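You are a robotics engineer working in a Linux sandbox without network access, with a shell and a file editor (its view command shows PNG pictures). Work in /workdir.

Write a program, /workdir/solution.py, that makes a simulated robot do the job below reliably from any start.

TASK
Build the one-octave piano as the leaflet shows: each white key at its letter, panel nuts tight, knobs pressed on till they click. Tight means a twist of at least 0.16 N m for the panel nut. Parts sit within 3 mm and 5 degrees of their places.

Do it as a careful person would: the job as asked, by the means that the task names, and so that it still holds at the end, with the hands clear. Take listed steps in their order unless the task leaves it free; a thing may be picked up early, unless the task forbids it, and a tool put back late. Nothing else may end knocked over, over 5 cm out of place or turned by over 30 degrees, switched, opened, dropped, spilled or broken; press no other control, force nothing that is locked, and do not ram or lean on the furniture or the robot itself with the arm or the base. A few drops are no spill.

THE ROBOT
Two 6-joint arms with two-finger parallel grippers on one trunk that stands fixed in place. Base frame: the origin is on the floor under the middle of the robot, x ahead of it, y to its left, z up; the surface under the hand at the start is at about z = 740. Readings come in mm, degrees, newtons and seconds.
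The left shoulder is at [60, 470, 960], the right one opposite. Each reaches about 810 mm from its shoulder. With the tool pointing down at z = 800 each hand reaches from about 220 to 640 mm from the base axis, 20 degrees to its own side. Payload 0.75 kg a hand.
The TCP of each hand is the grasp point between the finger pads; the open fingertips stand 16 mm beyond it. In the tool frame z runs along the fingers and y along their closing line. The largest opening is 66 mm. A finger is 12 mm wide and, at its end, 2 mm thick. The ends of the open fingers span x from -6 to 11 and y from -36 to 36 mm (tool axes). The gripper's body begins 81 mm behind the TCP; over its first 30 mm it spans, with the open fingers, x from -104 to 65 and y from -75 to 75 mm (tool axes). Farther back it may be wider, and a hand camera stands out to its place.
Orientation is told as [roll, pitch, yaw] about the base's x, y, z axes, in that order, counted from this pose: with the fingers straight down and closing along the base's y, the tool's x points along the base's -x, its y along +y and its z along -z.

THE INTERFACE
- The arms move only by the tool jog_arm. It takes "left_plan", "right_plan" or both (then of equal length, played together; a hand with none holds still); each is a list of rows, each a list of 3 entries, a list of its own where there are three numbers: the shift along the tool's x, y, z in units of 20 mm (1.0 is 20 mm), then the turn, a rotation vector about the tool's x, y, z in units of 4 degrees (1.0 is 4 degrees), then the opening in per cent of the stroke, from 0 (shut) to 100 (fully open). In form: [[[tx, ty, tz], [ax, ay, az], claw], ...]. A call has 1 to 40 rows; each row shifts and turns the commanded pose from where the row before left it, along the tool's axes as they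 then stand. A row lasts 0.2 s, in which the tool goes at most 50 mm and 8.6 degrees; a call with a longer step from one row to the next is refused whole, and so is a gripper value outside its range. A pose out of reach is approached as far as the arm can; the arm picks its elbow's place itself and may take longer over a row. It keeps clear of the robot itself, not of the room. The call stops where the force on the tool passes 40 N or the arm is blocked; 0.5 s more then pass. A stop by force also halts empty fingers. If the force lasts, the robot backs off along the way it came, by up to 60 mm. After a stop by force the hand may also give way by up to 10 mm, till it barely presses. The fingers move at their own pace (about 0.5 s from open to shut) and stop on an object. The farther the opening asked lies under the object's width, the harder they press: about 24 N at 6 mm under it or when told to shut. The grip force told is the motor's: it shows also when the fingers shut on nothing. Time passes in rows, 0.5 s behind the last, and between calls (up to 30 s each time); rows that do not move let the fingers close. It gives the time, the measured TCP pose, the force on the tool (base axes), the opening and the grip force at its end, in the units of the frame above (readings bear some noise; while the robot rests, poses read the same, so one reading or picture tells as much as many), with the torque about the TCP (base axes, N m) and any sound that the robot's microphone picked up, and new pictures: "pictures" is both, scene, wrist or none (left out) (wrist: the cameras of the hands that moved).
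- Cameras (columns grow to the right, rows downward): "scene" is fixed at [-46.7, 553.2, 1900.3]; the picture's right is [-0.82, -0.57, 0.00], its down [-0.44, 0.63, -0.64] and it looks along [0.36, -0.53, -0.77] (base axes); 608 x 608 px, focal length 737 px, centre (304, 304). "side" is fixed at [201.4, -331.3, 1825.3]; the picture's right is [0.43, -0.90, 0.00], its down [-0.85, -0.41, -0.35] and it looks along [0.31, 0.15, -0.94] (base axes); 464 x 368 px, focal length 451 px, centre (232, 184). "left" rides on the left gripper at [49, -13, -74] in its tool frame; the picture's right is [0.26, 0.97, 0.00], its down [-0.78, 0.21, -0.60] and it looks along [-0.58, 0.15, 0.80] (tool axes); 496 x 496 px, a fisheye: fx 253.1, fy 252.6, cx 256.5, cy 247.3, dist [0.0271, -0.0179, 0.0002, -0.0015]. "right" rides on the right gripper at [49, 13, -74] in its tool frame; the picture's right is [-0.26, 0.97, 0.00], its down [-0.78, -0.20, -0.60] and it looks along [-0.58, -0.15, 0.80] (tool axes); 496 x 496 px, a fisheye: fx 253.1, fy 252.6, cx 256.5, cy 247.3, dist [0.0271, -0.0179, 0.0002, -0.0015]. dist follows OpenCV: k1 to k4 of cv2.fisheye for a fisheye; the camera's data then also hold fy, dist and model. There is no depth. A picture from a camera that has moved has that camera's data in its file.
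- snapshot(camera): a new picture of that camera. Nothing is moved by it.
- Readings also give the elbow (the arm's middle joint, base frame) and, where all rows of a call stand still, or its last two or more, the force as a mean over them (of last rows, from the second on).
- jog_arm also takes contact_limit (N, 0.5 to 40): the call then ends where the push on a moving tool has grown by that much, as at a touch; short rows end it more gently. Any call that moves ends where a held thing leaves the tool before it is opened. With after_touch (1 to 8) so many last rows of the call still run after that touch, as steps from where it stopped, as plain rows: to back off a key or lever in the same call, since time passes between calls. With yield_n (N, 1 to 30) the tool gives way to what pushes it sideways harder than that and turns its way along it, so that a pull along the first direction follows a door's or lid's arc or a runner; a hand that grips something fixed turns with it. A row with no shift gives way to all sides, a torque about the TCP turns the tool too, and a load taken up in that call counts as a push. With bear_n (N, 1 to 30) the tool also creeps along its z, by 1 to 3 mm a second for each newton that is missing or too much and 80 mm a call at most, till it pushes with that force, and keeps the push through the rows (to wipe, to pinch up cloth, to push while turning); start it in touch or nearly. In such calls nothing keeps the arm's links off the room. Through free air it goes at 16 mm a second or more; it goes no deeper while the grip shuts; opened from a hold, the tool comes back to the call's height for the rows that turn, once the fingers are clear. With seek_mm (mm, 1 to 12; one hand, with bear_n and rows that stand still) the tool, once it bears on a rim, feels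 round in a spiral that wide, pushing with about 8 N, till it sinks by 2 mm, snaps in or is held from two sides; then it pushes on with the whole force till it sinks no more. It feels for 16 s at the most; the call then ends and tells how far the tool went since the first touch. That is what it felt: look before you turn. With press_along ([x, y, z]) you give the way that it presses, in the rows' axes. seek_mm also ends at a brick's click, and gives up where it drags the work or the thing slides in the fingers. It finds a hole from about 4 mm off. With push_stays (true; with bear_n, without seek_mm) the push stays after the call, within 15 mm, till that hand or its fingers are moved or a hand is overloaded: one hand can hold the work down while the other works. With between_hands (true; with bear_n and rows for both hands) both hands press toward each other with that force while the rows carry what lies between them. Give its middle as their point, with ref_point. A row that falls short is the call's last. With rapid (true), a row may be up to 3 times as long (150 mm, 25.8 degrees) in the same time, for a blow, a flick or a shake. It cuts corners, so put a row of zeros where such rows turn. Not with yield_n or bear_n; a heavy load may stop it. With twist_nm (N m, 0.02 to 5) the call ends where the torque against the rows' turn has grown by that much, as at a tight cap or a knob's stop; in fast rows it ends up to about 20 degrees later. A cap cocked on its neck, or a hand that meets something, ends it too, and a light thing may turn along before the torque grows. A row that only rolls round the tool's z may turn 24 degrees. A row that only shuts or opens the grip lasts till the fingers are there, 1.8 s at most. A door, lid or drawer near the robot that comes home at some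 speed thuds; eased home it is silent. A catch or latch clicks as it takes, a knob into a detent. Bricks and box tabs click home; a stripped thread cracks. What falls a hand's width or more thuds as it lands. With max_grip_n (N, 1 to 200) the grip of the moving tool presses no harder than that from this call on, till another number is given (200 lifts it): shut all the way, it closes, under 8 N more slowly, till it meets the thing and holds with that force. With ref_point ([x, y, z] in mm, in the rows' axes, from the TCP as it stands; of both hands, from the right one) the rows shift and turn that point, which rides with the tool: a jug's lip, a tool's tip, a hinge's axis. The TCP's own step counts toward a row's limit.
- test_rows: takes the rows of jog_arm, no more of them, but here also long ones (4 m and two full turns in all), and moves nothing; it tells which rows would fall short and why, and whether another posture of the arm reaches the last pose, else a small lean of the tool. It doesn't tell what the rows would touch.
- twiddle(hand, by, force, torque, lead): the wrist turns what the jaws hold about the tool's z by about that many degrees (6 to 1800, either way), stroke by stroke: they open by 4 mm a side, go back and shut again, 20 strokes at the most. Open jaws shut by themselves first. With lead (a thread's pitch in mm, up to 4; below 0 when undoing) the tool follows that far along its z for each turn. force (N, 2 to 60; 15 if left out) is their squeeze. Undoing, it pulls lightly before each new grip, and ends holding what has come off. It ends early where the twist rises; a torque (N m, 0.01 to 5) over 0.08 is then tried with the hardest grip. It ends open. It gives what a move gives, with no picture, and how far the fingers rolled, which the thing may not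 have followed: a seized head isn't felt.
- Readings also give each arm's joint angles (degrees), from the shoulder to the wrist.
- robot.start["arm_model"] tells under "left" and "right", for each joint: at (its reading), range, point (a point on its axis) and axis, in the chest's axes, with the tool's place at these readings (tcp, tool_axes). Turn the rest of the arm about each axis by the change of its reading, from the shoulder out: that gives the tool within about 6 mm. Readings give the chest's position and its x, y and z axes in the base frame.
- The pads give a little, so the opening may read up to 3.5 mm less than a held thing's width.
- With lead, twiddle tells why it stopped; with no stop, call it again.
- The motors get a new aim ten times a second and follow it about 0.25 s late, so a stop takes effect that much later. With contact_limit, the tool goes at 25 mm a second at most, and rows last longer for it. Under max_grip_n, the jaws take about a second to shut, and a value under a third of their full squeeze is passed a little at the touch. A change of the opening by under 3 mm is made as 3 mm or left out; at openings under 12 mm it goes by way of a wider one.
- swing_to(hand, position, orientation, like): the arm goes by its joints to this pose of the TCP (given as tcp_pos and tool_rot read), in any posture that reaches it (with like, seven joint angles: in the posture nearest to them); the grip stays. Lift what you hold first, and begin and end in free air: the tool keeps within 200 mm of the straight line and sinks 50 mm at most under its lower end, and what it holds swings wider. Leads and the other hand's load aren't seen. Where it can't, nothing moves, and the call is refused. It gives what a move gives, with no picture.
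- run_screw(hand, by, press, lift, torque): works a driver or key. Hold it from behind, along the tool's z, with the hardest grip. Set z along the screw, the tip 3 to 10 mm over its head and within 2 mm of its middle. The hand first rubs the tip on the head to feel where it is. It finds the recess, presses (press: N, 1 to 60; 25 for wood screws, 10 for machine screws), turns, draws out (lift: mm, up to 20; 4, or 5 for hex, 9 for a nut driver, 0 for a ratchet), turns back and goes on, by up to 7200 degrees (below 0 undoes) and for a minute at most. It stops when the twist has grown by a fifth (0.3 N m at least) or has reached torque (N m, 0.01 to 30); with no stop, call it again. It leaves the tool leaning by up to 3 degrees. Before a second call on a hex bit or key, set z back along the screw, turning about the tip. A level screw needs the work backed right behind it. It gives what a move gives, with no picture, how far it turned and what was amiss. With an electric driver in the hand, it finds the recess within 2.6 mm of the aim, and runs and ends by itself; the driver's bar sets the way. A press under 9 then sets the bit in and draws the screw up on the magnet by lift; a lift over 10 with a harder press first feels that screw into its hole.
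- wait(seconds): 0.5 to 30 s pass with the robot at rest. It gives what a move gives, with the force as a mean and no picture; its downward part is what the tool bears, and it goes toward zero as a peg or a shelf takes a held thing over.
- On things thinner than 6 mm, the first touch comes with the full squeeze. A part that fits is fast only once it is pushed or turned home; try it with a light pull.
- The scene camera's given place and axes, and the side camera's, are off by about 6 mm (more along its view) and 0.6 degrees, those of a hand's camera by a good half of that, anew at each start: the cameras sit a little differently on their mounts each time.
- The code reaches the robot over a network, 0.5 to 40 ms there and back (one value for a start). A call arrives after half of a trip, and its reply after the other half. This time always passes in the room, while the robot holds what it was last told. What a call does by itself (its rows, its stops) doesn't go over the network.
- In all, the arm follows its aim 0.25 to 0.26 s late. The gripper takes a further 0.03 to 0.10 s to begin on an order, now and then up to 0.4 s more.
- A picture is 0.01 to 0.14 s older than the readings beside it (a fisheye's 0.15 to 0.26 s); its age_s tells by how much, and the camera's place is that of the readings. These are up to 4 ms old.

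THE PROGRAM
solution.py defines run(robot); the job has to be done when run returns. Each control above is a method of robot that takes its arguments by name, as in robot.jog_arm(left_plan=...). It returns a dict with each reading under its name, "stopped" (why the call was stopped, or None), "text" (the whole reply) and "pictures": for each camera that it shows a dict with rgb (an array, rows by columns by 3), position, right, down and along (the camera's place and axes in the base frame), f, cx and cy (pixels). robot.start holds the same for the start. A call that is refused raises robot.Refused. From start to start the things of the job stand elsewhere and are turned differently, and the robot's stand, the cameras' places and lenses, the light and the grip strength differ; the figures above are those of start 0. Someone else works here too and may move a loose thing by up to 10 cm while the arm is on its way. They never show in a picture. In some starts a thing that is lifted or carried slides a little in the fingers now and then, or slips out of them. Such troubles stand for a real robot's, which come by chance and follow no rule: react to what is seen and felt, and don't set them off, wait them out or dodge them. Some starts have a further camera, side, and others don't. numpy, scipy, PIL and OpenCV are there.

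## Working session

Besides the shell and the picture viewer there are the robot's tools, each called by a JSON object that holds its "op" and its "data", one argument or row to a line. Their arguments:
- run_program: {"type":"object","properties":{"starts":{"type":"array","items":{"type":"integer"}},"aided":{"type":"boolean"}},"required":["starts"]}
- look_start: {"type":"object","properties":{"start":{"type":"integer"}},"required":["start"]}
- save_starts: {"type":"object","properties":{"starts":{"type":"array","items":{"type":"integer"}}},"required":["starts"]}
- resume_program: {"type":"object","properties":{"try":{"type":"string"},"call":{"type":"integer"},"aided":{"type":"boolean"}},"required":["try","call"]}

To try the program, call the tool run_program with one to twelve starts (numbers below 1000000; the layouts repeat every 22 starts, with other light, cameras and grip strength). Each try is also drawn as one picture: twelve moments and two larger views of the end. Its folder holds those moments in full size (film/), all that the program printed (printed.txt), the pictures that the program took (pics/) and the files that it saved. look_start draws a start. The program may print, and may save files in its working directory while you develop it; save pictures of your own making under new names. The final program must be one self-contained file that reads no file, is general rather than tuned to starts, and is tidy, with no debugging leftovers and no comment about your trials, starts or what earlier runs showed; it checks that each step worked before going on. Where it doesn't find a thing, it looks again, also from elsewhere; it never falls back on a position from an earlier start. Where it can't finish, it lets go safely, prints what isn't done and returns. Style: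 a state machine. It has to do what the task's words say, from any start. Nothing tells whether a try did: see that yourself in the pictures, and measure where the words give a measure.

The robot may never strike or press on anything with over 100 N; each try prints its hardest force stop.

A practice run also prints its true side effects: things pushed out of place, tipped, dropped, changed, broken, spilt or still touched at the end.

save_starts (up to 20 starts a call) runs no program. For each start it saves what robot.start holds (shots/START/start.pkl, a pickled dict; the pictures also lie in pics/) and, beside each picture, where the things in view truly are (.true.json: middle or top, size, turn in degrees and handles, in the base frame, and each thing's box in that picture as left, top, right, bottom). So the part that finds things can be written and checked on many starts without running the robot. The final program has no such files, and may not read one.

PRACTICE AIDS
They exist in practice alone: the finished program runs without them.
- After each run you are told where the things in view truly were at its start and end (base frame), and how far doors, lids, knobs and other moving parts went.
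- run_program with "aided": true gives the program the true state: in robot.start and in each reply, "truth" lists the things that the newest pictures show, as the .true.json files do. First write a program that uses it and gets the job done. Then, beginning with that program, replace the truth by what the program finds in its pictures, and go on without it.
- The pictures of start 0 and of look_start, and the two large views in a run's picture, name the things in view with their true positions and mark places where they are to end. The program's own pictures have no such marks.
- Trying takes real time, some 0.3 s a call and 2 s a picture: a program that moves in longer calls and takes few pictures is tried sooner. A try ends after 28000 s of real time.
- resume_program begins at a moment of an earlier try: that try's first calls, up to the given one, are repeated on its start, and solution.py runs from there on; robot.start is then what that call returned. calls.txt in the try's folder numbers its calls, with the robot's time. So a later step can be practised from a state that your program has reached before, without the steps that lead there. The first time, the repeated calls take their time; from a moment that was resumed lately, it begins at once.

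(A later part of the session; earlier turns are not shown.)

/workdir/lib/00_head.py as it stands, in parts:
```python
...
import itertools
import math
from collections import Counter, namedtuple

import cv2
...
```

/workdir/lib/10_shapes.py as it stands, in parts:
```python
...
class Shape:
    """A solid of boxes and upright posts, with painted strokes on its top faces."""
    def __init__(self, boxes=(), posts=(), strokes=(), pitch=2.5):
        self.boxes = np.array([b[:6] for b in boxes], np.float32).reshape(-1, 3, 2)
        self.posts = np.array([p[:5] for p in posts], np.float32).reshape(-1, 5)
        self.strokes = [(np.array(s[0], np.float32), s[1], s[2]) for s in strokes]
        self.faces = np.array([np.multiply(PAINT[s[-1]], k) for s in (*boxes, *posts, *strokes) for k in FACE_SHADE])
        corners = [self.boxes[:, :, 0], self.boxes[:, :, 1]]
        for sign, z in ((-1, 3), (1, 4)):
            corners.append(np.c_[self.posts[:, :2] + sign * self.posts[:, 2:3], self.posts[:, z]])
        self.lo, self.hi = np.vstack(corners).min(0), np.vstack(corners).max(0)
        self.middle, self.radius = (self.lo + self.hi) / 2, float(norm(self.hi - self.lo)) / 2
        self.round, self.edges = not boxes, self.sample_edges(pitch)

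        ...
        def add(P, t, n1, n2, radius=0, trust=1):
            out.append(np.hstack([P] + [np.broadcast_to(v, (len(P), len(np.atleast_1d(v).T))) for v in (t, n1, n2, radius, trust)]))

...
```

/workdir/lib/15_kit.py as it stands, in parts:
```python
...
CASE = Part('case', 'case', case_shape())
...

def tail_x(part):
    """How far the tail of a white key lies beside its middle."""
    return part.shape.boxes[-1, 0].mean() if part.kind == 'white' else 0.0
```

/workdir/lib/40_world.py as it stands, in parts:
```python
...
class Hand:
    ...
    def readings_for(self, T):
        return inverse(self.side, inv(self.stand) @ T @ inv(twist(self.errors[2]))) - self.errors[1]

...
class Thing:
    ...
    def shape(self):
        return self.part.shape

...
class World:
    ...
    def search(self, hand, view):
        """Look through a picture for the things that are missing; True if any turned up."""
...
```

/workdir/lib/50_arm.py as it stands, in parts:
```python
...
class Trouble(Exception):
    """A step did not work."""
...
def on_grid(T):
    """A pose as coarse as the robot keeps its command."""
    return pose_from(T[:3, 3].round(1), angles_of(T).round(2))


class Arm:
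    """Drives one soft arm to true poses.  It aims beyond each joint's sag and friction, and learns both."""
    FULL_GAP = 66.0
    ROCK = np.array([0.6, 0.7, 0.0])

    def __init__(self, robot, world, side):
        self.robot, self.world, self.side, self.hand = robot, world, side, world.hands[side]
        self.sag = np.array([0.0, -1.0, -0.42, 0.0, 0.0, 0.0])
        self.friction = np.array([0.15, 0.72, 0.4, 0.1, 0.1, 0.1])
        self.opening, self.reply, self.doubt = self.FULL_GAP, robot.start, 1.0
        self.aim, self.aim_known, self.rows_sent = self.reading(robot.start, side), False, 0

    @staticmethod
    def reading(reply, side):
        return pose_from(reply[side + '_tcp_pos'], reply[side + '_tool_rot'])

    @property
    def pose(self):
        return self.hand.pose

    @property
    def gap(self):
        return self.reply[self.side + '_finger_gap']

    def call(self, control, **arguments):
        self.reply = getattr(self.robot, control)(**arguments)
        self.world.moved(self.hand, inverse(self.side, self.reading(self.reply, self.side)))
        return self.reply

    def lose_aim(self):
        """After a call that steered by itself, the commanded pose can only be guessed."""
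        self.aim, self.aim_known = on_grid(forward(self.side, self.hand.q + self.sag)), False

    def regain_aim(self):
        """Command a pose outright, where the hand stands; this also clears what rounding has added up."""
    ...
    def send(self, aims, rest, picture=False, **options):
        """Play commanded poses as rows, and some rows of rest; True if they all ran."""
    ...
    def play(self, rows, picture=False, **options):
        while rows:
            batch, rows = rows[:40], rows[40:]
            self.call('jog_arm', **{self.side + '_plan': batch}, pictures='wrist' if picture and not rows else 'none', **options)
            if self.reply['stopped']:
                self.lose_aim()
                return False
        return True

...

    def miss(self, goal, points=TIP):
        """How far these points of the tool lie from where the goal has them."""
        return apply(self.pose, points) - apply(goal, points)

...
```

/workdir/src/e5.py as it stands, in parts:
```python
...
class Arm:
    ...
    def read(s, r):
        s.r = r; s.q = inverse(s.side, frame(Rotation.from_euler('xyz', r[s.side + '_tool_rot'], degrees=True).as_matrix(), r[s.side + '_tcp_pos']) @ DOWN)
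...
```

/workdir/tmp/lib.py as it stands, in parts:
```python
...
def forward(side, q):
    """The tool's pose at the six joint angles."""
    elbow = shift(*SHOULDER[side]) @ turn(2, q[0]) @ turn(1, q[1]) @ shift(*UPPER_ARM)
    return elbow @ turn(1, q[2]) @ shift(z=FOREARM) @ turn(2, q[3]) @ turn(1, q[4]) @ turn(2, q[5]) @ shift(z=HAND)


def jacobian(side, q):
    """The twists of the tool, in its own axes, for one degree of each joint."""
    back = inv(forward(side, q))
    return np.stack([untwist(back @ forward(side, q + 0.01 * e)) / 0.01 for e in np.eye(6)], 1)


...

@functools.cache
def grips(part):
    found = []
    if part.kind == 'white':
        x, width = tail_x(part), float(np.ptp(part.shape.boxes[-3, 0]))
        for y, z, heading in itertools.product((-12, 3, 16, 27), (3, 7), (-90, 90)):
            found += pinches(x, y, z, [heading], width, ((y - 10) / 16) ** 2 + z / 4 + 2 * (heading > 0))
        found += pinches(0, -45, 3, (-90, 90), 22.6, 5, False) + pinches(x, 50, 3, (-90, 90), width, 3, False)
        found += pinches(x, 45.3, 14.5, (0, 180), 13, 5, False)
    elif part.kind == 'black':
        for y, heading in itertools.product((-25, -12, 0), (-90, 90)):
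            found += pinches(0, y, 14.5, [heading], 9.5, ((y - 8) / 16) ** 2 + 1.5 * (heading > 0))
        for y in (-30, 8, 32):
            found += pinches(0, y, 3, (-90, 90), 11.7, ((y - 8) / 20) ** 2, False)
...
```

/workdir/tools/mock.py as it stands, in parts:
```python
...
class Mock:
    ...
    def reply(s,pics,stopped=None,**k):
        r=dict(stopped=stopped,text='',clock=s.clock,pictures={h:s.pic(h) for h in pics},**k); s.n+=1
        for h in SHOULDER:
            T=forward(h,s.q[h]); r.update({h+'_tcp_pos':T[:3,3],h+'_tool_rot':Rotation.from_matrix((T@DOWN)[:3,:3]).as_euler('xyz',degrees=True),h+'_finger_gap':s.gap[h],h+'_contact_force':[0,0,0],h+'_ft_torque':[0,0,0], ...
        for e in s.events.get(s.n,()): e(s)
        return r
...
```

```bash
cd /workdir; cat lib/20_vision.py; cat runs/024_start7/log.txt | tail -30
```

```text
# ---------------------------------------------------------------- pictures

LENS_RADIUS = 282
FINGER_WIRE = np.array([(17.9, 20.1, -28.6), (8.67, 1.75, 16), (8.67, 0, 16), (-1.26, 0, 16), (-17.8, 4.5, -30.6)])
FINGER_HULLS = [[(8.7, 0, 16), (8.7, 1.8, 16), (-1.3, 0, 16), (-1.3, 1.8, 16),
                 (20.5, 25.6, -41), (20.5, 4, -41), (-26, 5, -54), (-26, 25, -54)],
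                [(x, y, z) for x, z in arc(16.5, -48, 11, 11, 0, 360, 12) for y in (5.5, 27)],
                list(itertools.product((-24, 20.5), (5.5, 25.6), (-54, -74)))]


class View:
    """One picture of a hand camera, with its fisheye lens and a mask of the pixels that show the room."""

    def __init__(self, data):
        self.rgb = np.asarray(data['rgb'], np.float32)
        self.focal, self.centre = np.array([data['f'], data['fy']]), np.array([data['cx'], data['cy']])
        self.dist, self.size = data['dist'], np.array(self.rgb.shape[1::-1])
        u, _, vt = np.linalg.svd(np.array([data['right'], data['down'], data['along']]).T)
        self.told = frame(u @ vt, data['position'])
        self.angles = np.linspace(0, 1.5, 600)
        self.free = np.zeros(self.rgb.shape[:2], np.uint8)
        cv2.circle(self.free, tuple(int(c) for c in self.centre), LENS_RADIUS, 1, -1)
        self.free[:2] = self.free[-2:] = self.free[:, :2] = self.free[:, -2:] = 0
        self.blurred = {0: self.rgb}

    def bend(self, t):
        k, s = self.dist, t * t
        return t * (1 + s * (k[0] + s * (k[1] + s * (k[2] + s * k[3]))))

    def project(self, X):
        r = np.hypot(X[..., :1], X[..., 1:2]) + 1e-9
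        return X[..., :2] * (self.bend(np.minimum(np.arctan2(r, X[..., 2:]), 1.5)) / r) * self.focal + self.centre

    def rays(self, uv):
        m = (uv - self.centre) / self.focal
        r = np.hypot(m[..., :1], m[..., 1:]) + 1e-9
        t = np.interp(r, self.bend(self.angles), self.angles)
        return np.concatenate([m / r * np.sin(t), np.cos(t)], -1)

    def sees(self, uv):
        x, y = (np.clip(uv[..., i] + 0.5, 0, self.size[i] - 1).astype(int) for i in (0, 1))
        return self.free[y, x] > 0

    def colours(self, uv, blur=0):
        if blur not in self.blurred:
            self.blurred[blur] = cv2.GaussianBlur(self.rgb, (0, 0), blur)
        return cv2.remap(self.blurred[blur], uv.astype(np.float32), None, cv2.INTER_CUBIC, borderMode=cv2.BORDER_REPLICATE)

    def hide_hand(self, mount, gap):
        rows, columns = np.indices(self.size[::-1] // 4) * 4 + 1.5
        body = self.rays(np.dstack([columns, rows])) @ mount[2, :3] < 0.17
        mask = cv2.resize(body.astype(np.uint8), tuple(self.size), interpolation=cv2.INTER_NEAREST)
        for hull in FINGER_HULLS:
            P, u = np.array(hull) + (0, gap / 2, 0), np.linspace(0, 0.5, 4)[:, None, None, None]
            P = (P * u + P[:, None] * (1 - u)).reshape(-1, 3)
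            for side in (-1, 1):
                uv = self.project(apply(inv(mount), P * (1, side, 1)))
                cv2.fillConvexPoly(mask, cv2.convexHull(np.round(uv).astype(np.int32)), 1)
        self.free[cv2.dilate(mask, np.ones((7, 7), np.uint8)) > 0] = 0


def calibrate_mount(views, told, gap):
    """The camera's true pose on the tool, from the outline of the open fingers."""
    points, ahead, sides = [], [], []
    for side in (-1, 1):
        wire = (FINGER_WIRE + (0, gap / 2, 0)) * (1, side, 1)
        for a, u in ((0, np.linspace(0.06, 0.94, 14)), (2, np.linspace(0.15, 0.85, 5)), (3, np.linspace(0.06, 0.94, 14))):
            points += [wire[a] + k * (wire[a + 1] - wire[a]) for k in u]
            ahead += [wire[a] + (k + 0.01) * (wire[a + 1] - wire[a]) for k in u]
            sides += [[side]] * len(u)

    def image(v, P=np.array(points)):
        return views[0].project(apply(inv(told @ twist(v)), P))

    def brightness(uv, blur):
        return np.mean([view.colours(uv, blur).mean(2) for view in views], 0)

    along = image(np.zeros(6), np.array(ahead)) - image(np.zeros(6))
    normal = along[:, ::-1] * (-1, 1) * sides / norm(along)[:, None]
    guesses = [np.array([x, y, z, 0, 0, 0]) for x in range(-12, 13) for y in range(-12, 13) for z in (-5, 0, 5)]
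    uv = np.array([image(v) for v in guesses])
    step = np.sqrt(np.abs(brightness(uv + 3 * normal, 1.5)) + 1) - np.sqrt(np.abs(brightness(uv - 3 * normal, 1.5)) + 1)
    v = guesses[np.clip(step, -1, 2.5).sum(1).argmax()]
    for reach in (8, 5, 3, 2):
        offsets, uv = np.arange(-reach, reach + 0.1, 0.25), image(v)
        slope = 4 * np.gradient(brightness(uv[:, None] + offsets[:, None] * normal[:, None], 0.7), axis=1)
        best = offsets[slope.argmax(1)]
        weight, edge = np.clip(slope.max(1) / 8, 0, 1) * (np.abs(best) < reach - 0.2), uv + best[:, None] * normal
        v = least_squares(lambda v: np.r_[((image(v) - edge) * normal).sum(1) * weight / 0.3, v / (6, 6, 7, 0.5, 0.5, 0.5)],
                          v, loss='soft_l1', x_scale='jac').x
    return told @ twist(v)


def render(scene, rays):
    """Cast rays (camera axes) into a list of (shape, pose in the camera); give distance, thing and face."""
    far, thing, face = np.full(len(rays), np.inf), np.full(len(rays), -1), np.zeros(len(rays), int)
    for i, (shape, T) in enumerate(scene):
        middle = apply(T, shape.middle)
        room = middle @ middle - shape.radius ** 2
        k = np.flatnonzero(rays @ middle > (math.sqrt(room) if room > 0 else -np.inf))
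        if len(k):
            t, f = shape.cast(inv(T)[:3, 3], rays[k] @ T[:3, :3])
            nearer = t < far[k]
            k = k[nearer]
            far[k], thing[k], face[k] = t[nearer], i, f[nearer]
    return far, thing, face


def palette(scene):
    """Expected colour of every face of the scene (the table's comes first) and each thing's first row."""
    parts = [np.array([PAINT['table']], float)] + [shape.faces for shape, _ in scene]
    return np.vstack(parts), np.r_[np.cumsum([len(p) for p in parts])[:-1], 0]


class Probes:
    """Short lines across the edges that a scene should show, each matched along itself with the picture."""
    HALF = 8

    def __init__(self, view, scene, which, scale, reach, learn=False):
        self.place(view, scene, which, scale)
        wide = int(round(2 * reach / scale))
        self.shifts = np.arange(-wide, wide + 1) * scale / 2
        self.score, self.strength = np.zeros((len(self.uv), len(self.shifts))), np.zeros(len(self.uv))
        if len(self.uv):
            self.match(view, scene, scale, wide, learn)

    def place(self, view, scene, which, scale):
        """Choose the edge points that are in sight, and find how their pictures move with their things."""
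        rows = []
        for i in which:
            shape, T = scene[i]
            P, tangent, trust = shape.outline(inv(T)[:3, 3])
            X = apply(T, P)
            uv = view.project(X)
            along = view.project(X + 0.1 * tangent @ T[:3, :3].T) - uv
            length = norm(along)
            k = np.flatnonzero(view.sees(uv) & (X[:, 2] > 5) & (length > 0.03 * view.focal[0] / norm(X)))
            normal = along[k, ::-1] * (-1, 1) / length[k, None]
            heading = np.arctan2(normal[:, 1], normal[:, 0]) % np.pi // (np.pi / 4)
            slope = 10 * ((view.project(X[k, None] + 0.1 * T[:3, :3].T) - uv[k, None]) * normal[:, None]).sum(2)
            rows.append(np.c_[uv[k], normal, norm(X[k]), np.full(len(k), i), heading, trust[k],
                              slope, np.radians(np.cross(P[k], slope))])
        A = np.vstack(rows)
        sides = A[:, None, :2] + np.array([[-0.3], [0.3]]) * A[:, None, 2:4]
        far, thing, _ = (v.reshape(-1, 2) for v in render(scene, view.rays(sides).reshape(-1, 3)))
        A = A[(np.abs(far.min(1) - A[:, 4]) < 0.6 + 0.012 * A[:, 4]) & (thing == A[:, 5:6]).any(1)]
        cell = np.c_[A[:, :2] // max(4, 2 * scale), A[:, 5:7]] @ (1e6, 1e3, 10, 1)
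        A = A[np.unique(cell, return_index=True)[1]]
        A = A[view.sees(A[:, None, :2] + scale * np.array([[-3], [0], [3]]) * A[:, None, 2:4]).all(1)]
        self.uv, self.normal, self.thing, self.trust, self.slope = A[:, :2], A[:, 2:4], A[:, 5].astype(int), A[:, 7], A[:, 8:]

    def match(self, view, scene, scale, wide, learn):
        """Correlate the expected colour steps with the picture at every shift."""
        half, n = self.HALF, len(self.uv)
        line = self.uv[:, None] + (np.arange(-half - wide, half + wide)[:, None] + 0.5) * scale / 2 * self.normal[:, None]
        _, thing, face = render(scene, view.rays(line[:, wide:-wide]).reshape(-1, 3))
        colours, first = palette(scene)
        ids = (first[thing] + face).reshape(n, -1)
        aside = self.normal[:, None, ::-1] * (-1, 1) * scale
        seen = sum(view.colours(line + k * aside, 0 if scale <= 1 else 0.6 * scale) for k in (-1, 0, 1)) / 3
        if learn:
            here, pure = seen[:, wide:-wide], np.zeros(ids.shape, bool)
            pure[:, 3:-3] = (ids[:, 3:-3] == ids[:, :-6]) & (ids[:, 3:-3] == ids[:, 6:])
            total = np.stack([np.bincount(ids[pure], here[pure][:, c], len(colours)) for c in range(3)], 1)
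            colours = total + 4 * colours * here.mean((0, 1)) / colours[ids].mean((0, 1))
            colours /= np.bincount(ids[pure], minlength=len(colours))[:, None] + 4
        model = gaussian_filter1d(colours[ids], 1.7, axis=1, mode='nearest')
        window = np.exp(-0.5 * (np.arange(1 - half, half) / 3.6) ** 2)
        expected = np.diff(model, axis=1) / (model.mean((1, 2)) + 8)[:, None, None]
        level = uniform_filter1d(seen.mean(2), 2 * half, axis=1)[:, half:half + 2 * wide + 1] + 8
        slopes = np.diff(gaussian_filter1d(seen, 0.8, axis=1), axis=1)
        power = (expected ** 2).sum(2) @ window
        match = np.einsum('nsck,nkc->ns', sliding_window_view(slopes, len(window), axis=1), expected * window[:, None]) / level
        found = sliding_window_view((slopes ** 2).sum(2), len(window), axis=1) @ window / level ** 2
        self.score = 1.12 * match / np.sqrt((power[:, None] + 1e-3) * (found + 0.25 * power[:, None] + 1e-3))
        self.score *= view.sees(line[:, half:half + 2 * wide + 1])
        self.strength = self.trust * power / (power + 0.012)

    def nearest(self, at, spread):
        """The best match of each probe near the given shifts: its shift and its weight."""
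        n, s = np.arange(len(at)), self.score
        peak = np.zeros(s.shape, bool)
        peak[:, 1:-1] = (s[:, 1:-1] >= s[:, :-2]) & (s[:, 1:-1] > s[:, 2:])
        quality = np.clip((s - 0.35) / 0.45, 0, 1.2) * peak
        k = np.clip((quality * np.exp(-0.5 * ((self.shifts - at[:, None]) / spread) ** 2)).argmax(1), 1, len(self.shifts) - 2)
        a, b, c = s[n, k - 1], s[n, k], s[n, k + 1]
        found = self.shifts[k] + np.clip(0.5 * (c - a) / np.maximum(2 * b - a - c, 1e-6), -0.5, 0.5) * (self.shifts[1] - self.shifts[0])
        return found, np.minimum(quality[n, k], 1) * self.strength / (1 + ((found - at) / (0.6 * spread)) ** 2) ** 2

    def agreement(self, at, i):
        """Which share of a thing's edges the picture bears out at these shifts, and how many there are."""
        mine = self.thing == i
        count = self.strength[mine].sum()
        return self.nearest(at, 3.0)[1][mine].sum() / (count + 1), count

    def best_of(self, twists, count):
        """The twists of a single thing that bring its edges onto the best matches."""
        k = np.round((twists @ self.slope.T - self.shifts[0]) / (self.shifts[1] - self.shifts[0])).astype(int)
        gain = np.pad(np.clip(self.score, 0, 1) ** 2 * self.strength[:, None], ((0, 0), (1, 1)))
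        return twists[np.argsort(-gain[np.arange(len(gain)), np.clip(k + 1, 0, gain.shape[1] - 1)].sum(1))[:count]]


STAGES = ((4, 24), (2, 10), (1, 4.5))


def spreads(scale, reach):
    return np.geomspace(0.7 * reach, 0.9 * scale, 5)


def fit(view, shape, T, sigma, others=(), scatter=False):
    """Fit one shape from the pose T in the camera, known to sigma; give pose, agreement and edge count."""
    start, stiffness = T, np.diag(1 / np.square(sigma))
    doubt = 2 * (max(sigma[:3]) + math.radians(max(sigma[3:])) * shape.radius) * view.focal[0] / norm(T[:3, 3])
    for (scale, reach), finer in zip(STAGES + STAGES[-1:], (14, 5, 0, 0)):
        if doubt < finer:
            continue
        probes = Probes(view, [(shape, T), *others], [0], scale, reach)
        J, v, prior = probes.slope, np.zeros(6), untwist(inv(start) @ T)
        if len(J) < 4:
            return T, 0.0, 0.0
        if scatter:
            v, scatter = probes.best_of(np.random.default_rng(0).normal(size=(3000, 6)) * sigma, 1)[0], False
            reach = 3 * scale
        for spread in spreads(scale, reach):
            found, w = probes.nearest(J @ v, spread)
            weighted = J.T * w / scale ** 2
            v = np.linalg.solve(weighted @ J + stiffness, weighted @ found - stiffness @ prior)
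        T = T @ twist(v)
    return (T, *probes.agreement(J @ v, 0))


def tone_of(rgb):
    """Colours on a scale where shadows count little and hue much."""
    level = np.log(np.maximum(rgb, 0) + 12)
    return 2.2 * level - 1.6 * level.mean(-1, keepdims=True)


def likeness(view, shape, T, box, others=()):
    """How well the colours inside a box (x0, x1, y0, y1, z) of a shape correlate with the picture."""
    X = np.stack(np.broadcast_arrays(np.linspace(box[0], box[1], 36), np.linspace(box[2], box[3], 36)[:, None], box[4]), -1)
    X, scene = apply(T, X), [(shape, T), *others]
    uv = view.project(X)
    _, thing, face = render(scene, (X / norm(X)[..., None]).reshape(-1, 3))
    colours, first = palette(scene)
    pixel = np.maximum(norm(uv[18, 1] - uv[18, 0]), 0.1), np.maximum(norm(uv[1, 18] - uv[0, 18]), 0.1)
    model = cv2.GaussianBlur(colours[first[thing] + face].reshape(36, 36, 3), (0, 0), 0.9 / pixel[0], sigmaY=0.9 / pixel[1])
    ok = view.sees(uv)
    if ok.mean() < 0.7:
        return 0.0
    a, b = (c[ok] - c[ok].mean(0) for c in (tone_of(model), tone_of(view.colours(uv, 0.6))))
    return (a * b).sum() / math.sqrt((a * a).sum() * (b * b).sum() + 1e-6)


class TopView:
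    """A picture laid flat on the table, as colour contrast, with the known things wiped out."""
    PITCH, RANGE = 2.0, 280.0

    def __init__(self, view, camera, scene, height):
        self.origin = np.r_[camera[:2, 3] + 90 * camera[:2, 2], TABLE_Z + height]
        ticks = np.arange(-self.RANGE, self.RANGE + 1, self.PITCH)
        W = np.stack(np.broadcast_arrays(ticks, ticks[:, None], 0), -1) + self.origin
        X = apply(inv(camera), W)
        uv, distance = view.project(X), norm(X)
        taken = render(scene, (X / distance[..., None]).reshape(-1, 3))[1].reshape(distance.shape) >= 0
        clear = view.sees(uv) & (camera[2, 3] - self.origin[2] > 0.5 * distance)
        self.clear = clear & (cv2.dilate(taken.astype(np.uint8), np.ones((3, 3), np.uint8)) == 0)
        tone = tone_of(view.colours(uv, 0.6))
        weight = self.clear[..., None].astype(np.float32)
        tone = (tone - np.median(tone[self.clear], 0) if self.clear.any() else tone) * weight
        around = cv2.blur(tone, (21, 21)) / (cv2.blur(weight, (21, 21))[..., None] + 0.05)
        self.image = (tone + (1 - weight) * around).astype(np.float32)

    def template(self, shape):
        x, y = (np.arange(-n, n + 1) * self.PITCH for n in np.round((shape.hi[:2] + 7) / self.PITCH))
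        X = np.stack(np.broadcast_arrays(x, y[:, None], -2000.0), -1).reshape(-1, 3)
        far, face = shape.cast(np.array([0, 0, 2000.0]), X / norm(X)[:, None])
        colours = np.where(np.isfinite(far)[:, None], shape.faces[face], PAINT['table']).reshape(len(y), len(x), 3)
        tone = cv2.GaussianBlur(tone_of(colours), (0, 0), 0.8)
        return (tone - tone.mean((0, 1))).astype(np.float32)

    def candidates(self, shape, count, least=0.4):
        """The places (x, y, yaw) that look most like the shape from above."""
        template, n = self.template(shape), len(self.image)
        size, power = template.shape[1::-1], float((template ** 2).sum())
        best, best_yaw = np.zeros((n, n), np.float32), np.zeros((n, n))
        for yaw in [0] if shape.round else range(0, 180, 10):
            M = cv2.getRotationMatrix2D(((n - 1) / 2, (n - 1) / 2), yaw, 1)
            image = cv2.warpAffine(self.image, M, (n, n))
            energy = cv2.transform(cv2.blur(image ** 2, size) - cv2.blur(image, size) ** 2, np.ones((1, 3))) * size[0] * size[1]
            for half, pattern in ((0, template), (180, template[::-1, ::-1].copy())):
                match = np.zeros((n, n), np.float32)
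                match[size[1] // 2:-(size[1] // 2), size[0] // 2:-(size[0] // 2)] = cv2.matchTemplate(image, pattern, cv2.TM_CCORR)
                score = cv2.warpAffine(match / np.sqrt(power * (np.maximum(energy, 0) + 0.2 * power)), M, (n, n), flags=cv2.WARP_INVERSE_MAP)
                best_yaw[score > best] = yaw + half
                best = np.maximum(best, score)
        best *= cv2.dilate(self.clear.astype(np.uint8), np.ones((9, 9), np.uint8))
        places = []
        while len(places) < count and best.max() > least:
            row, column = np.unravel_index(best.argmax(), best.shape)
            places.append((*(self.origin[:2] + np.array([column, row]) * self.PITCH - self.RANGE), best_yaw[row, column]))
            box = cv2.boxPoints(((float(column), float(row)), size, best_yaw[row, column]))
            cv2.fillConvexPoly(best, np.round(box).astype(np.int32), 0)
        return places


[72 179s] (0, 0, -4) [-0.    0.83  0.39 -0.01 -0.02  0.  ] [-0.1  -0.04  0.01  0.32  0.08 -0.36] [-2.07, 0.33, 10.76] [-0.02, -0.07, 0.04]
[73 180s] (0, 0, -8) [-0.    1.66  0.78 -0.02 -0.04  0.  ] [-0.08 -0.08  0.11  0.21 -0.09 -0.25] [-0.8, 0.21, 17.17] [-0.06, -0.25, -0.01]
[74 182s] (0, 0, -12) [-0.    2.49  1.17 -0.03 -0.07  0.  ] [-0.06 -0.08  0.17  0.09 -0.28 -0.14] [0.71, -0.81, 29.09] [0.05, 0.06, -0.02]
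[75 183s] (0, 0, -16) [-0.    3.32  1.56 -0.04 -0.09  0.  ] [-0.08 -0.08  0.16  0.09 -0.27 -0.16] [0.67, -0.61, 37.28] [-0.03, 0.09, 0.05]
[76 184s] CALL jog_arm {'pictures': 'none'} right_ft_torque: [0.08, -0.02, 0.06] | right_finger_gap: 1.2 | right_grip_force: 3.5 | right joints allow a turn about the tool's z of: [10.0, -340.0] | stops so far: 1, the hardest at 42 N | stopped in row 2 (right hand): the force on the tool passed its limit at 42 N (the readings are from after the stop); the commanded pose is now the measured one
```

```bash
cd /workdir; grep -h "CALL" runs/02[0-4]_start7/log.txt | grep -E "stopped|heard" | cut -c1-520 | tail -14; cat runs/023_start7/log.txt | grep -v "^\[.*look" | cut -c1-200 | sed -n 1,70p
```

```text
[90 461s] CALL twiddle {'hand': 'right', 'by': 1800, 'force': 15, 'torque': 0.2, 'lead': 1.0} right_mean force: [-2.87, -0.32, 1.47] | right_ft_torque: [0.1, -0.15, 0.0] | right_finger_gap: 0.0 | right_grip_force: 25.9 | fingers rolled: 0.0 | strokes: 0 | stopped: the grip shut on nothing
[83 198s] CALL jog_arm {'pictures': 'none'} right_ft_torque: [-0.07, 0.03, 0.0] | right_finger_gap: 0.0 | right_grip_force: 25.6 | right joints allow a turn about the tool's z of: [240.0, -100.0] | stopped in row 7 (right hand): the held thing left the tool; the commanded pose is now the measured one
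[129 339s] CALL jog_arm {'pictures': 'none', 'twist_nm': 0.2} right_ft_torque: [0.01, -0.09, -0.25] | right_finger_gap: 20.8 | right_grip_force: 32.7 | right joints allow a turn about the tool's z of: [210.0, -130.0] | stopped in row 13 (right hand): the torque grew by the amount asked; the commanded pose is now the measured one
[173 422s] CALL jog_arm {'pictures': 'wrist', 'bear_n': 20} right_mean force: [-2.69, -2.77, 19.06] | right_ft_torque: [-0.05, 0.21, 0.02] | right_finger_gap: 17.0 | right_grip_force: 33.1 | right joints allow a turn about the tool's z of: [160.0, -180.0] | heard: snap
[175 427s] CALL jog_arm {'pictures': 'none'} right_mean force: [-11.39, -7.26, 28.23] | right_ft_torque: [0.08, -0.03, 0.03] | right_finger_gap: 28.0 | right_grip_force: 0.1 | right joints allow a turn about the tool's z of: [160.0, -180.0] | stops so far: 1, the hardest at 40 N | stopped in row 1 (right hand): the force on the tool passed its limit at 40 N (the readings are from after the stop); the commanded pose is now the measured one
[76 184s] CALL jog_arm {'pictures': 'none'} right_ft_torque: [0.08, -0.02, 0.06] | right_finger_gap: 1.2 | right_grip_force: 3.5 | right joints allow a turn about the tool's z of: [10.0, -340.0] | stops so far: 1, the hardest at 42 N | stopped in row 2 (right hand): the force on the tool passed its limit at 42 N (the readings are from after the stop); the commanded pose is now the measured one
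[69 0s] PICK right nut right tip [0.  3.7 4. ] lean -0 head 90 span 23 open 35 
[76 184s] FIT right nut 
[77 189s]    in hand [-0.21 -0.06 -0.54  0.31 -1.42  0.03] to seat [  2.64  -1.67  25.93  -3.19  -4.43 134.87]
[78 191s]    h 23.0 [ 1.42 -1.35 -3.59] [-7.5 -3.   0. ] 21.0
[79 192s]    h 18.0 [ 0.11 -1.06 -1.13] [-8.1 -1.6  0.3] 21.0
[79 192s]    in hand [-0.22 -0.08 -0.61  0.5  -1.58  0.04] to seat [ -0.01  -0.94  16.97  -0.32  -1.53 134.94]
[80 193s]    h 13.0 [ 0.13 -0.37 -0.95] [-8.3 -2.   0.1] 21.0
[81 194s]    h 9.0 [0.1  0.6  1.62] [-3.9 -0.7  0.7] 21.0
[81 194s] SCREW right nut 
[81 194s] start tool in seat [-0.12  0.49 13.91] q6 58 gap 21.0 nut [ 0.1   0.6  10.62] F [-3.9, -0.7, 0.7] [-0.06, 0.16, 0.03] case [ 517.38 -232.32] -86.7
[82 196s]    in hand [-0.19 -0.1  -0.61  0.55 -2.15  0.04] to seat [  0.36  -0.16   6.47  -0.33  -0.59 134.92]
[82 196s] pressed tool in seat [ 0.1  -0.25  9.73] q6 58 gap 21.0 nut [ 0.36 -0.16  6.47] F [3.6, 0.8, 8.8] [-0.14, 0.24, 0.01] case [ 517.39 -232.34] -86.7
[83 198s] CALL jog_arm {'pictures': 'none'} right_ft_torque: [-0.07, 0.03, 0.0] | right_finger_gap: 0.0 | right_grip_force: 25.6 | right joints allow a turn about the tool's z of: [240.0, -100.0] | st
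[83 198s] back tool in seat [14.03 -0.52  7.35] q6 -68 gap 0.0 nut [13.67 -0.37  4.11] F [1.5, 0.3, 1.0] [-0.07, 0.03, 0.0] case [ 517.39 -232.34] -86.7
[84 204s] CALL jog_arm {'pictures': 'none', 'twist_nm': 0.2} right_ft_torque: [0.04, -0.09, -0.03] | right_finger_gap: 0.0 | right_grip_force: 25.8 | right joints allow a turn about the tool's z of: [
[84 204s] stroke tool in seat [14.71 -1.14  7.53] q6 130 gap 0.0 nut [14.89 -1.5   4.29] F [-5.0, -1.5, -0.1] [0.04, -0.09, -0.03] case [ 517.39 -232.34] -86.7
[86 209s] open tool in seat [ 31.39 -16.95   7.24] q6 -130 gap 31.8 nut [15.   -1.52  4.15] F [-1.9, -2.8, -1.1] [0.05, -0.03, -0.07] case [ 524.91 -234.03] -82.3
[87 211s] centred tool in seat [16.72  2.55  8.75] q6 -126 gap 32.0 nut [15.   -1.52  4.15] F [-4.6, -4.5, 0.4] [-0.06, -0.09, -0.08] case [ 524.91 -234.03] -82.3
[89 219s] CALL jog_arm {'pictures': 'none', 'twist_nm': 0.2} right_ft_torque: [-0.21, 0.2, 0.06] | right_finger_gap: 19.2 | right_grip_force: 33.2 | right joints allow a turn about the tool's z of: [4
[89 219s] stroke tool in seat [-2.99  2.98  8.26] q6 130 gap 19.2 nut [-2.1  13.12  3.65] F [6.4, 1.3, 1.5] [-0.21, 0.2, 0.06] case [ 524.91 -234.03] -82.3
[91 224s] open tool in seat [-1.37  0.63  7.3 ] q6 -130 gap 32.2 nut [-2.19 13.2   3.61] F [-2.2, -1.7, 0.9] [0.06, 0.01, -0.03] case [ 524.65 -234.84] -82.0
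[92 226s] centred tool in seat [-1.37  0.52  7.1 ] q6 -130 gap 32.2 nut [-2.19 13.2   3.61] F [4.7, 1.1, -0.6] [-0.01, -0.09, -0.03] case [ 524.65 -234.84] -82.0
[94 235s] CALL jog_arm {'pictures': 'none', 'twist_nm': 0.2} right_ft_torque: [-0.03, 0.08, 0.03] | right_finger_gap: 20.8 | right_grip_force: 33.4 | right joints allow a turn about the tool's z of: [
[94 235s] stroke tool in seat [ 3.88 -1.49  6.46] q6 129 gap 20.8 nut [-8.33 -7.86  3.1 ] F [4.3, -0.6, 0.5] [-0.03, 0.08, 0.03] case [ 524.65 -234.84] -82.0
[96 240s] open tool in seat [-0.66 -1.01  6.89] q6 -130 gap 31.8 nut [-8.89 -7.36  3.02] F [1.0, 0.4, -0.9] [0.04, 0.02, -0.01] case [ 524.76 -235.8 ] -82.2
[97 241s] centred tool in seat [-0.6  -1.7   5.41] q6 -130 gap 31.8 nut [-8.89 -7.36  3.02] F [8.5, 2.4, -1.1] [-0.06, 0.1, 0.02] case [ 524.76 -235.8 ] -82.2
[99 250s] CALL jog_arm {'pictures': 'none', 'twist_nm': 0.2} right_ft_torque: [-0.09, 0.1, 0.01] | right_finger_gap: 21.0 | right_grip_force: 32.7 | right joints allow a turn about the tool's z of: [4
[99 250s] stroke tool in seat [ 4.   -3.32  5.17] q6 129 gap 21.0 nut [ 11.09 -11.36   2.9 ] F [2.3, -1.0, 0.9] [-0.09, 0.1, 0.01] case [ 524.76 -235.8 ] -82.2
[101 255s] open tool in seat [-0.61 -1.33  7.04] q6 -129 gap 32.0 nut [ 10.97 -11.14   2.81] F [-1.4, -0.3, -1.3] [0.04, -0.12, -0.02] case [ 524.46 -236.26] -82.3
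[102 256s] centred tool in seat [-1.43  0.68  5.66] q6 -129 gap 32.0 nut [ 10.97 -11.14   2.81] F [-7.4, -2.3, -0.4] [0.0, -0.08, 0.03] case [ 524.46 -236.26] -82.3
[104 266s] CALL jog_arm {'pictures': 'none', 'twist_nm': 0.2} right_ft_torque: [0.0, -0.11, 0.02] | right_finger_gap: 21.0 | right_grip_force: 33.0 | right joints allow a turn about the tool's z of: [
[104 266s] stroke tool in seat [0.77 0.37 5.19] q6 129 gap 21.0 nut [10.29 12.71  2.52] F [-5.6, -2.6, 0.7] [0.0, -0.11, 0.02] case [ 524.46 -236.26] -82.3
[106 271s] open tool in seat [-2.04  0.57  5.19] q6 -129 gap 32.0 nut [10.04 12.44  2.46] F [-0.8, -0.7, 0.7] [0.07, -0.07, -0.02] case [ 524.96 -236.85] -82.2
[107 272s] centred tool in seat [-1.17  0.05  5.77] q6 -129 gap 32.0 nut [10.04 12.44  2.46] F [-1.1, -0.7, -0.4] [-0.04, -0.04, -0.03] case [ 524.96 -236.85] -82.2
[109 281s] CALL jog_arm {'pictures': 'none', 'twist_nm': 0.2} right_ft_torque: [-0.05, -0.24, 0.01] | right_finger_gap: 20.8 | right_grip_force: 33.1 | right joints allow a turn about the tool's z of:
[109 281s] stroke tool in seat [ 1.11 -0.48  5.23] q6 129 gap 20.8 nut [-13.72   7.31   2.32] F [-4.5, -1.6, -0.4] [-0.05, -0.24, 0.01] case [ 524.96 -236.85] -82.2
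[111 286s] open tool in seat [0.44 0.46 6.49] q6 -130 gap 31.8 nut [-13.84   7.4    2.25] F [0.7, -0.4, -1.1] [-0.01, 0.13, 0.03] case [ 525.14 -237.22] -82.3
[112 287s] centred tool in seat [-2.36 -1.67  3.87] q6 -129 gap 31.8 nut [-13.84   7.4    2.25] F [9.3, 3.0, 0.0] [-0.01, 0.12, 0.0] case [ 525.14 -237.22] -82.3
[114 296s] CALL jog_arm {'pictures': 'none', 'twist_nm': 0.2} right_ft_torque: [0.08, -0.03, 0.04] | right_finger_gap: 21.2 | right_grip_force: 33.4 | right joints allow a turn about the tool's z of: 
[114 296s] stroke tool in seat [ 2.46 -2.96  3.52] q6 129 gap 21.2 nut [ -4.23 -16.53   1.97] F [0.5, -0.5, -0.5] [0.08, -0.03, 0.04] case [ 525.14 -237.22] -82.3
[116 301s] open tool in seat [-3.85 -1.82  4.69] q6 -130 gap 32.2 nut [ -4.21 -16.25   1.79] F [4.6, 1.3, -1.2] [-0.04, 0.06, -0.03] case [ 524.86 -237.53] -82.5
[117 302s] centred tool in seat [ 0.78 -1.08  4.81] q6 -130 gap 32.2 nut [ -4.21 -16.25   1.79] F [-8.2, -1.5, 0.0] [0.02, -0.02, 0.04] case [ 524.86 -237.53] -82.5
[119 312s] CALL jog_arm {'pictures': 'none', 'twist_nm': 0.2} right_ft_torque: [-0.14, 0.13, 0.04] | right_finger_gap: 20.8 | right_grip_force: 32.3 | right joints allow a turn about the tool's z of: 
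[119 312s] stroke tool in seat [-1.28  0.6   5.19] q6 129 gap 20.8 nut [14.99 -1.23  1.16] F [1.9, 0.8, 2.8] [-0.14, 0.13, 0.04] case [ 524.86 -237.53] -82.5
[121 317s] open tool in seat [ 1.34 -0.59  4.81] q6 -130 gap 31.8 nut [14.87 -1.54  1.06] F [-4.1, -0.6, -0.1] [-0.01, 0.0, -0.01] case [ 525.13 -237.69] -82.3
[122 318s] centred tool in seat [-2.49 -1.36  4.39] q6 -129 gap 31.8 nut [14.87 -1.54  1.06] F [5.6, 1.9, -1.3] [-0.03, -0.01, 0.03] case [ 525.13 -237.69] -82.3
[124 327s] CALL jog_arm {'pictures': 'none', 'twist_nm': 0.2} right_ft_torque: [0.04, 0.06, 0.01] | right_finger_gap: 21.0 | right_grip_force: 33.0 | right joints allow a turn about the tool's z of: [
[124 327s] stroke tool in seat [ 1.63 -1.74  3.79] q6 129 gap 21.0 nut [-1.56 14.49  0.24] F [5.4, -0.2, 0.6] [0.04, 0.06, 0.01] case [ 525.13 -237.69] -82.3
[126 332s] open tool in seat [-4.32 -1.63  4.15] q6 -130 gap 32.0 nut [-1.61 14.52 -0.  ] F [1.3, 0.5, -2.0] [0.02, -0.15, -0.05] case [ 525.25 -238.05] -82.4
[127 333s] centred tool in seat [ 0.06 -1.    4.33] q6 -130 gap 32.0 nut [-1.61 14.52 -0.  ] F [-5.3, -1.9, 1.2] [0.03, 0.14, -0.03] case [ 525.25 -238.05] -82.4
[129 339s] CALL jog_arm {'pictures': 'none', 'twist_nm': 0.2} right_ft_torque: [0.01, -0.09, -0.25] | right_finger_gap: 20.8 | right_grip_force: 32.7 | right joints allow a turn about the tool's z of:
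[129 339s] stroke tool in seat [-0.28 -0.41  4.52] q6 -38 gap 20.8 nut [14.97  0.88  0.11] F [-1.5, -0.3, 1.4] [0.01, -0.09, -0.25] case [ 525.25 -238.05] -82.4
[130 340s]    in hand [  2.83 -10.33   0.75   5.39   1.57 165.14] to seat [15.1   0.95 -0.23 -4.4  -0.42 62.93]
[130 340s] rest tool in seat [-0.13 -0.48  4.27] q6 -39 gap 20.5 nut [15.1   0.95 -0.23] F [-0.7, -0.4, 0.8] [-0.15, -0.15, -0.12] case [ 525.24 -238.02] -82.4
[131 341s] more tool in seat [-0.13 -0.48  4.27] q6 -39 gap 20.5 nut [15.1   0.98 -0.23] F [1.4, -0.1, 0.9] [0.01, 0.03, 0.12] case [ 525.24 -238.02] -82.4
[132 342s] more tool in seat [-0.02 -0.51  4.28] q6 -38 gap 20.8 nut [15.23  0.6  -0.21] F [2.5, 0.1, 3.1] [0.02, 0.08, 0.26] case [ 525.24 -238.02] -82.4
[133 344s] more tool in seat [-0.06 -0.6   4.29] q6 -36 gap 20.8 nut [15.21  0.03 -0.21] F [2.0, -0.2, 1.9] [0.02, 0.13, 0.29] case [ 525.24 -238.02] -82.4
[134 345s] more tool in seat [ 0.03 -0.62  4.31] q6 -34 gap 20.8 nut [15.32 -0.5  -0.19] F [3.3, -0.1, 2.2] [-0.01, 0.1, 0.29] case [ 525.24 -238.02] -82.4
[135 346s] more tool in seat [ 0.12 -0.73  4.33] q6 -32 gap 20.8 nut [15.42 -1.11 -0.14] F [2.5, -0.7, 2.2] [-0.01, 0.05, 0.32] case [ 525.24 -238.02] -82.4
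[136 347s] more tool in seat [ 0.22 -0.75  4.34] q6 -30 gap 20.8 nut [15.49 -1.7  -0.13] F [2.7, 0.7, 2.7] [0.07, 0.1, 0.36] case [ 525.24 -238.02] -82.4
[137 348s] more tool in seat [ 0.3  -0.88  4.35] q6 -28 gap 20.8 nut [15.54 -2.25 -0.12] F [3.0, 0.0, 2.6] [0.05, 0.09, 0.35] case [ 525.24 -238.02] -82.4
[138 349s] more tool in seat [ 0.37 -1.01  4.36] q6 -26 gap 20.8 nut [15.54 -2.99 -0.11] F [-4.2, -2.2, 1.9] [-0.01, -0.16, 0.31] case [ 525.24 -238.02] -82.4
[139 351s] end tool in seat [ 1.   -0.58  4.35] q6 -24 gap 33.8 nut [16.17 -3.12 -0.17] F [-3.7, -1.0, 0.6] [-0.04, -0.05, -0.04] case [ 525.21 -237.92] -82.3
[140 353s] PULL yellow knob tip [107.5 -68.   15. ] from [ 525.21 -237.92] -82 to [ 511.36 -234.81] -87
[153 376s] PICK yellow knob right tip [1.85 3.2  4.  ] lean -0 head 60 span 19 open 31 
[160 394s] FIT yellow knob 
[161 401s]    in hand [-1.1   0.    0.51  0.   -0.33  0.  ] to seat [   0.01   -3.23   24.4     3.85    0.7  -134.79]
[162 402s]    h 23.0 [ 1.21 -2.12 -5.44] [ 8.3  3.3 -1. ] 17.0
[163 403s]    h 18.0 [ 1.27 -1.43 -2.34] [-9.5 -5.5  0.2] 17.0
[163 403s]    in hand [-1.1   0.    0.51  0.   -0.33 -0.  ] to seat [   1.22   -1.24   15.11    1.02    0.93 -134.63]
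```

```bash
cd /workdir; cp -r lib old/lib_ctx_b; python - <<'EOF'
import re
def sub(path, a, b, n=1):
    s=open(path).read()
    assert s.count(a)>=1, (path, a)
    open(path,'w').write(s.replace(a,b,n))
# shapes: composite
sub('lib/10_shapes.py', """        self.boxes = np.array([b[:6]""", """        self.recipe = boxes, posts, strokes
        self.boxes = np.array([b[:6]""")
sub('lib/15_kit.py', '''def tail_x(part):''', '''@functools.cache
def assembled(parts):
    """The case with these parts in their seats, as one shape."""
    boxes, posts, strokes = (list(solids) for solids in CASE.shape.recipe)
    for part in parts:
        x, y, z = part.seat[:3, 3]
        boxes += [(*np.add(b[:6], (x, x, y, y, z, z)), b[6]) for b in part.shape.recipe[0]]
        posts += [(*np.add(p[:5], (x, y, 0, z, z)), p[5]) for p in part.shape.recipe[1]]
        strokes += [(np.add(s[0], (x, y, x, y)), s[1], s[2] + z, s[3]) for s in part.shape.recipe[2]]
    return Shape(boxes, posts, strokes)


def tail_x(part):''')
# arm
sub('lib/50_arm.py', '''        self.reply = getattr(self.robot, control)(**arguments)
''', '''        try:
            self.reply = getattr(self.robot, control)(**arguments)
        except self.robot.Refused as refusal:
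            raise Trouble(f'the robot refused a move ({refusal})') from refusal
        self.clicks += bool(re.search('heard:.*(snap|click)', self.reply['text']))
''')
sub('lib/50_arm.py', '''    def lose_aim(self):
        """After a call that steered by itself, the commanded pose can only be guessed."""
        self.aim, self.aim_known = on_grid(forward(self.side, self.hand.q + self.sag)), False

''', '')
sub('lib/50_arm.py', "                self.lose_aim()\n", "                self.aim, self.aim_known = on_grid(self.reading(self.reply, self.side)), False\n")
sub('lib/50_arm.py', "self.opening, self.reply, self.doubt = self.FULL_GAP, robot.start, 1.0", "self.opening, self.reply, self.doubt, self.clicks = self.FULL_GAP, robot.start, 1.0, 0")
sub('lib/50_arm.py', "    ROCK = np.array([0.6, 0.7, 0.0])\n", "    ROCK = np.array([0.6, 0.7, 0.0])\n    STIFFNESS = 3750.0\n")
sub('lib/50_arm.py', '''    def call(self''', '''    @property
    def thrust(self):
        return self.reply[self.side + '_contact_force'][2]

    @property
    def torque(self):
        return self.reply[self.side + '_ft_torque'][2]

    def call(self''')
sub('lib/50_arm.py', '''    def miss(self''', '''    def push(self, pose, force):
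        """Bear straight down on what the tool meets at this pose, by aiming each joint beyond it."""
        q = self.hand.readings_for(pose)
        levers = np.degrees((pose[:3, :3] @ jacobian(self.side, q)[:3])[2])
        return self.send([forward(self.side, q + self.sag - levers * force / self.STIFFNESS)], 3)

    def miss(self''')
sub('lib/00_head.py', "import math\n", "import math\nimport re\n")
EOF
grep -n "found" lib/40_world.py | wc -l
```

```text
22
```

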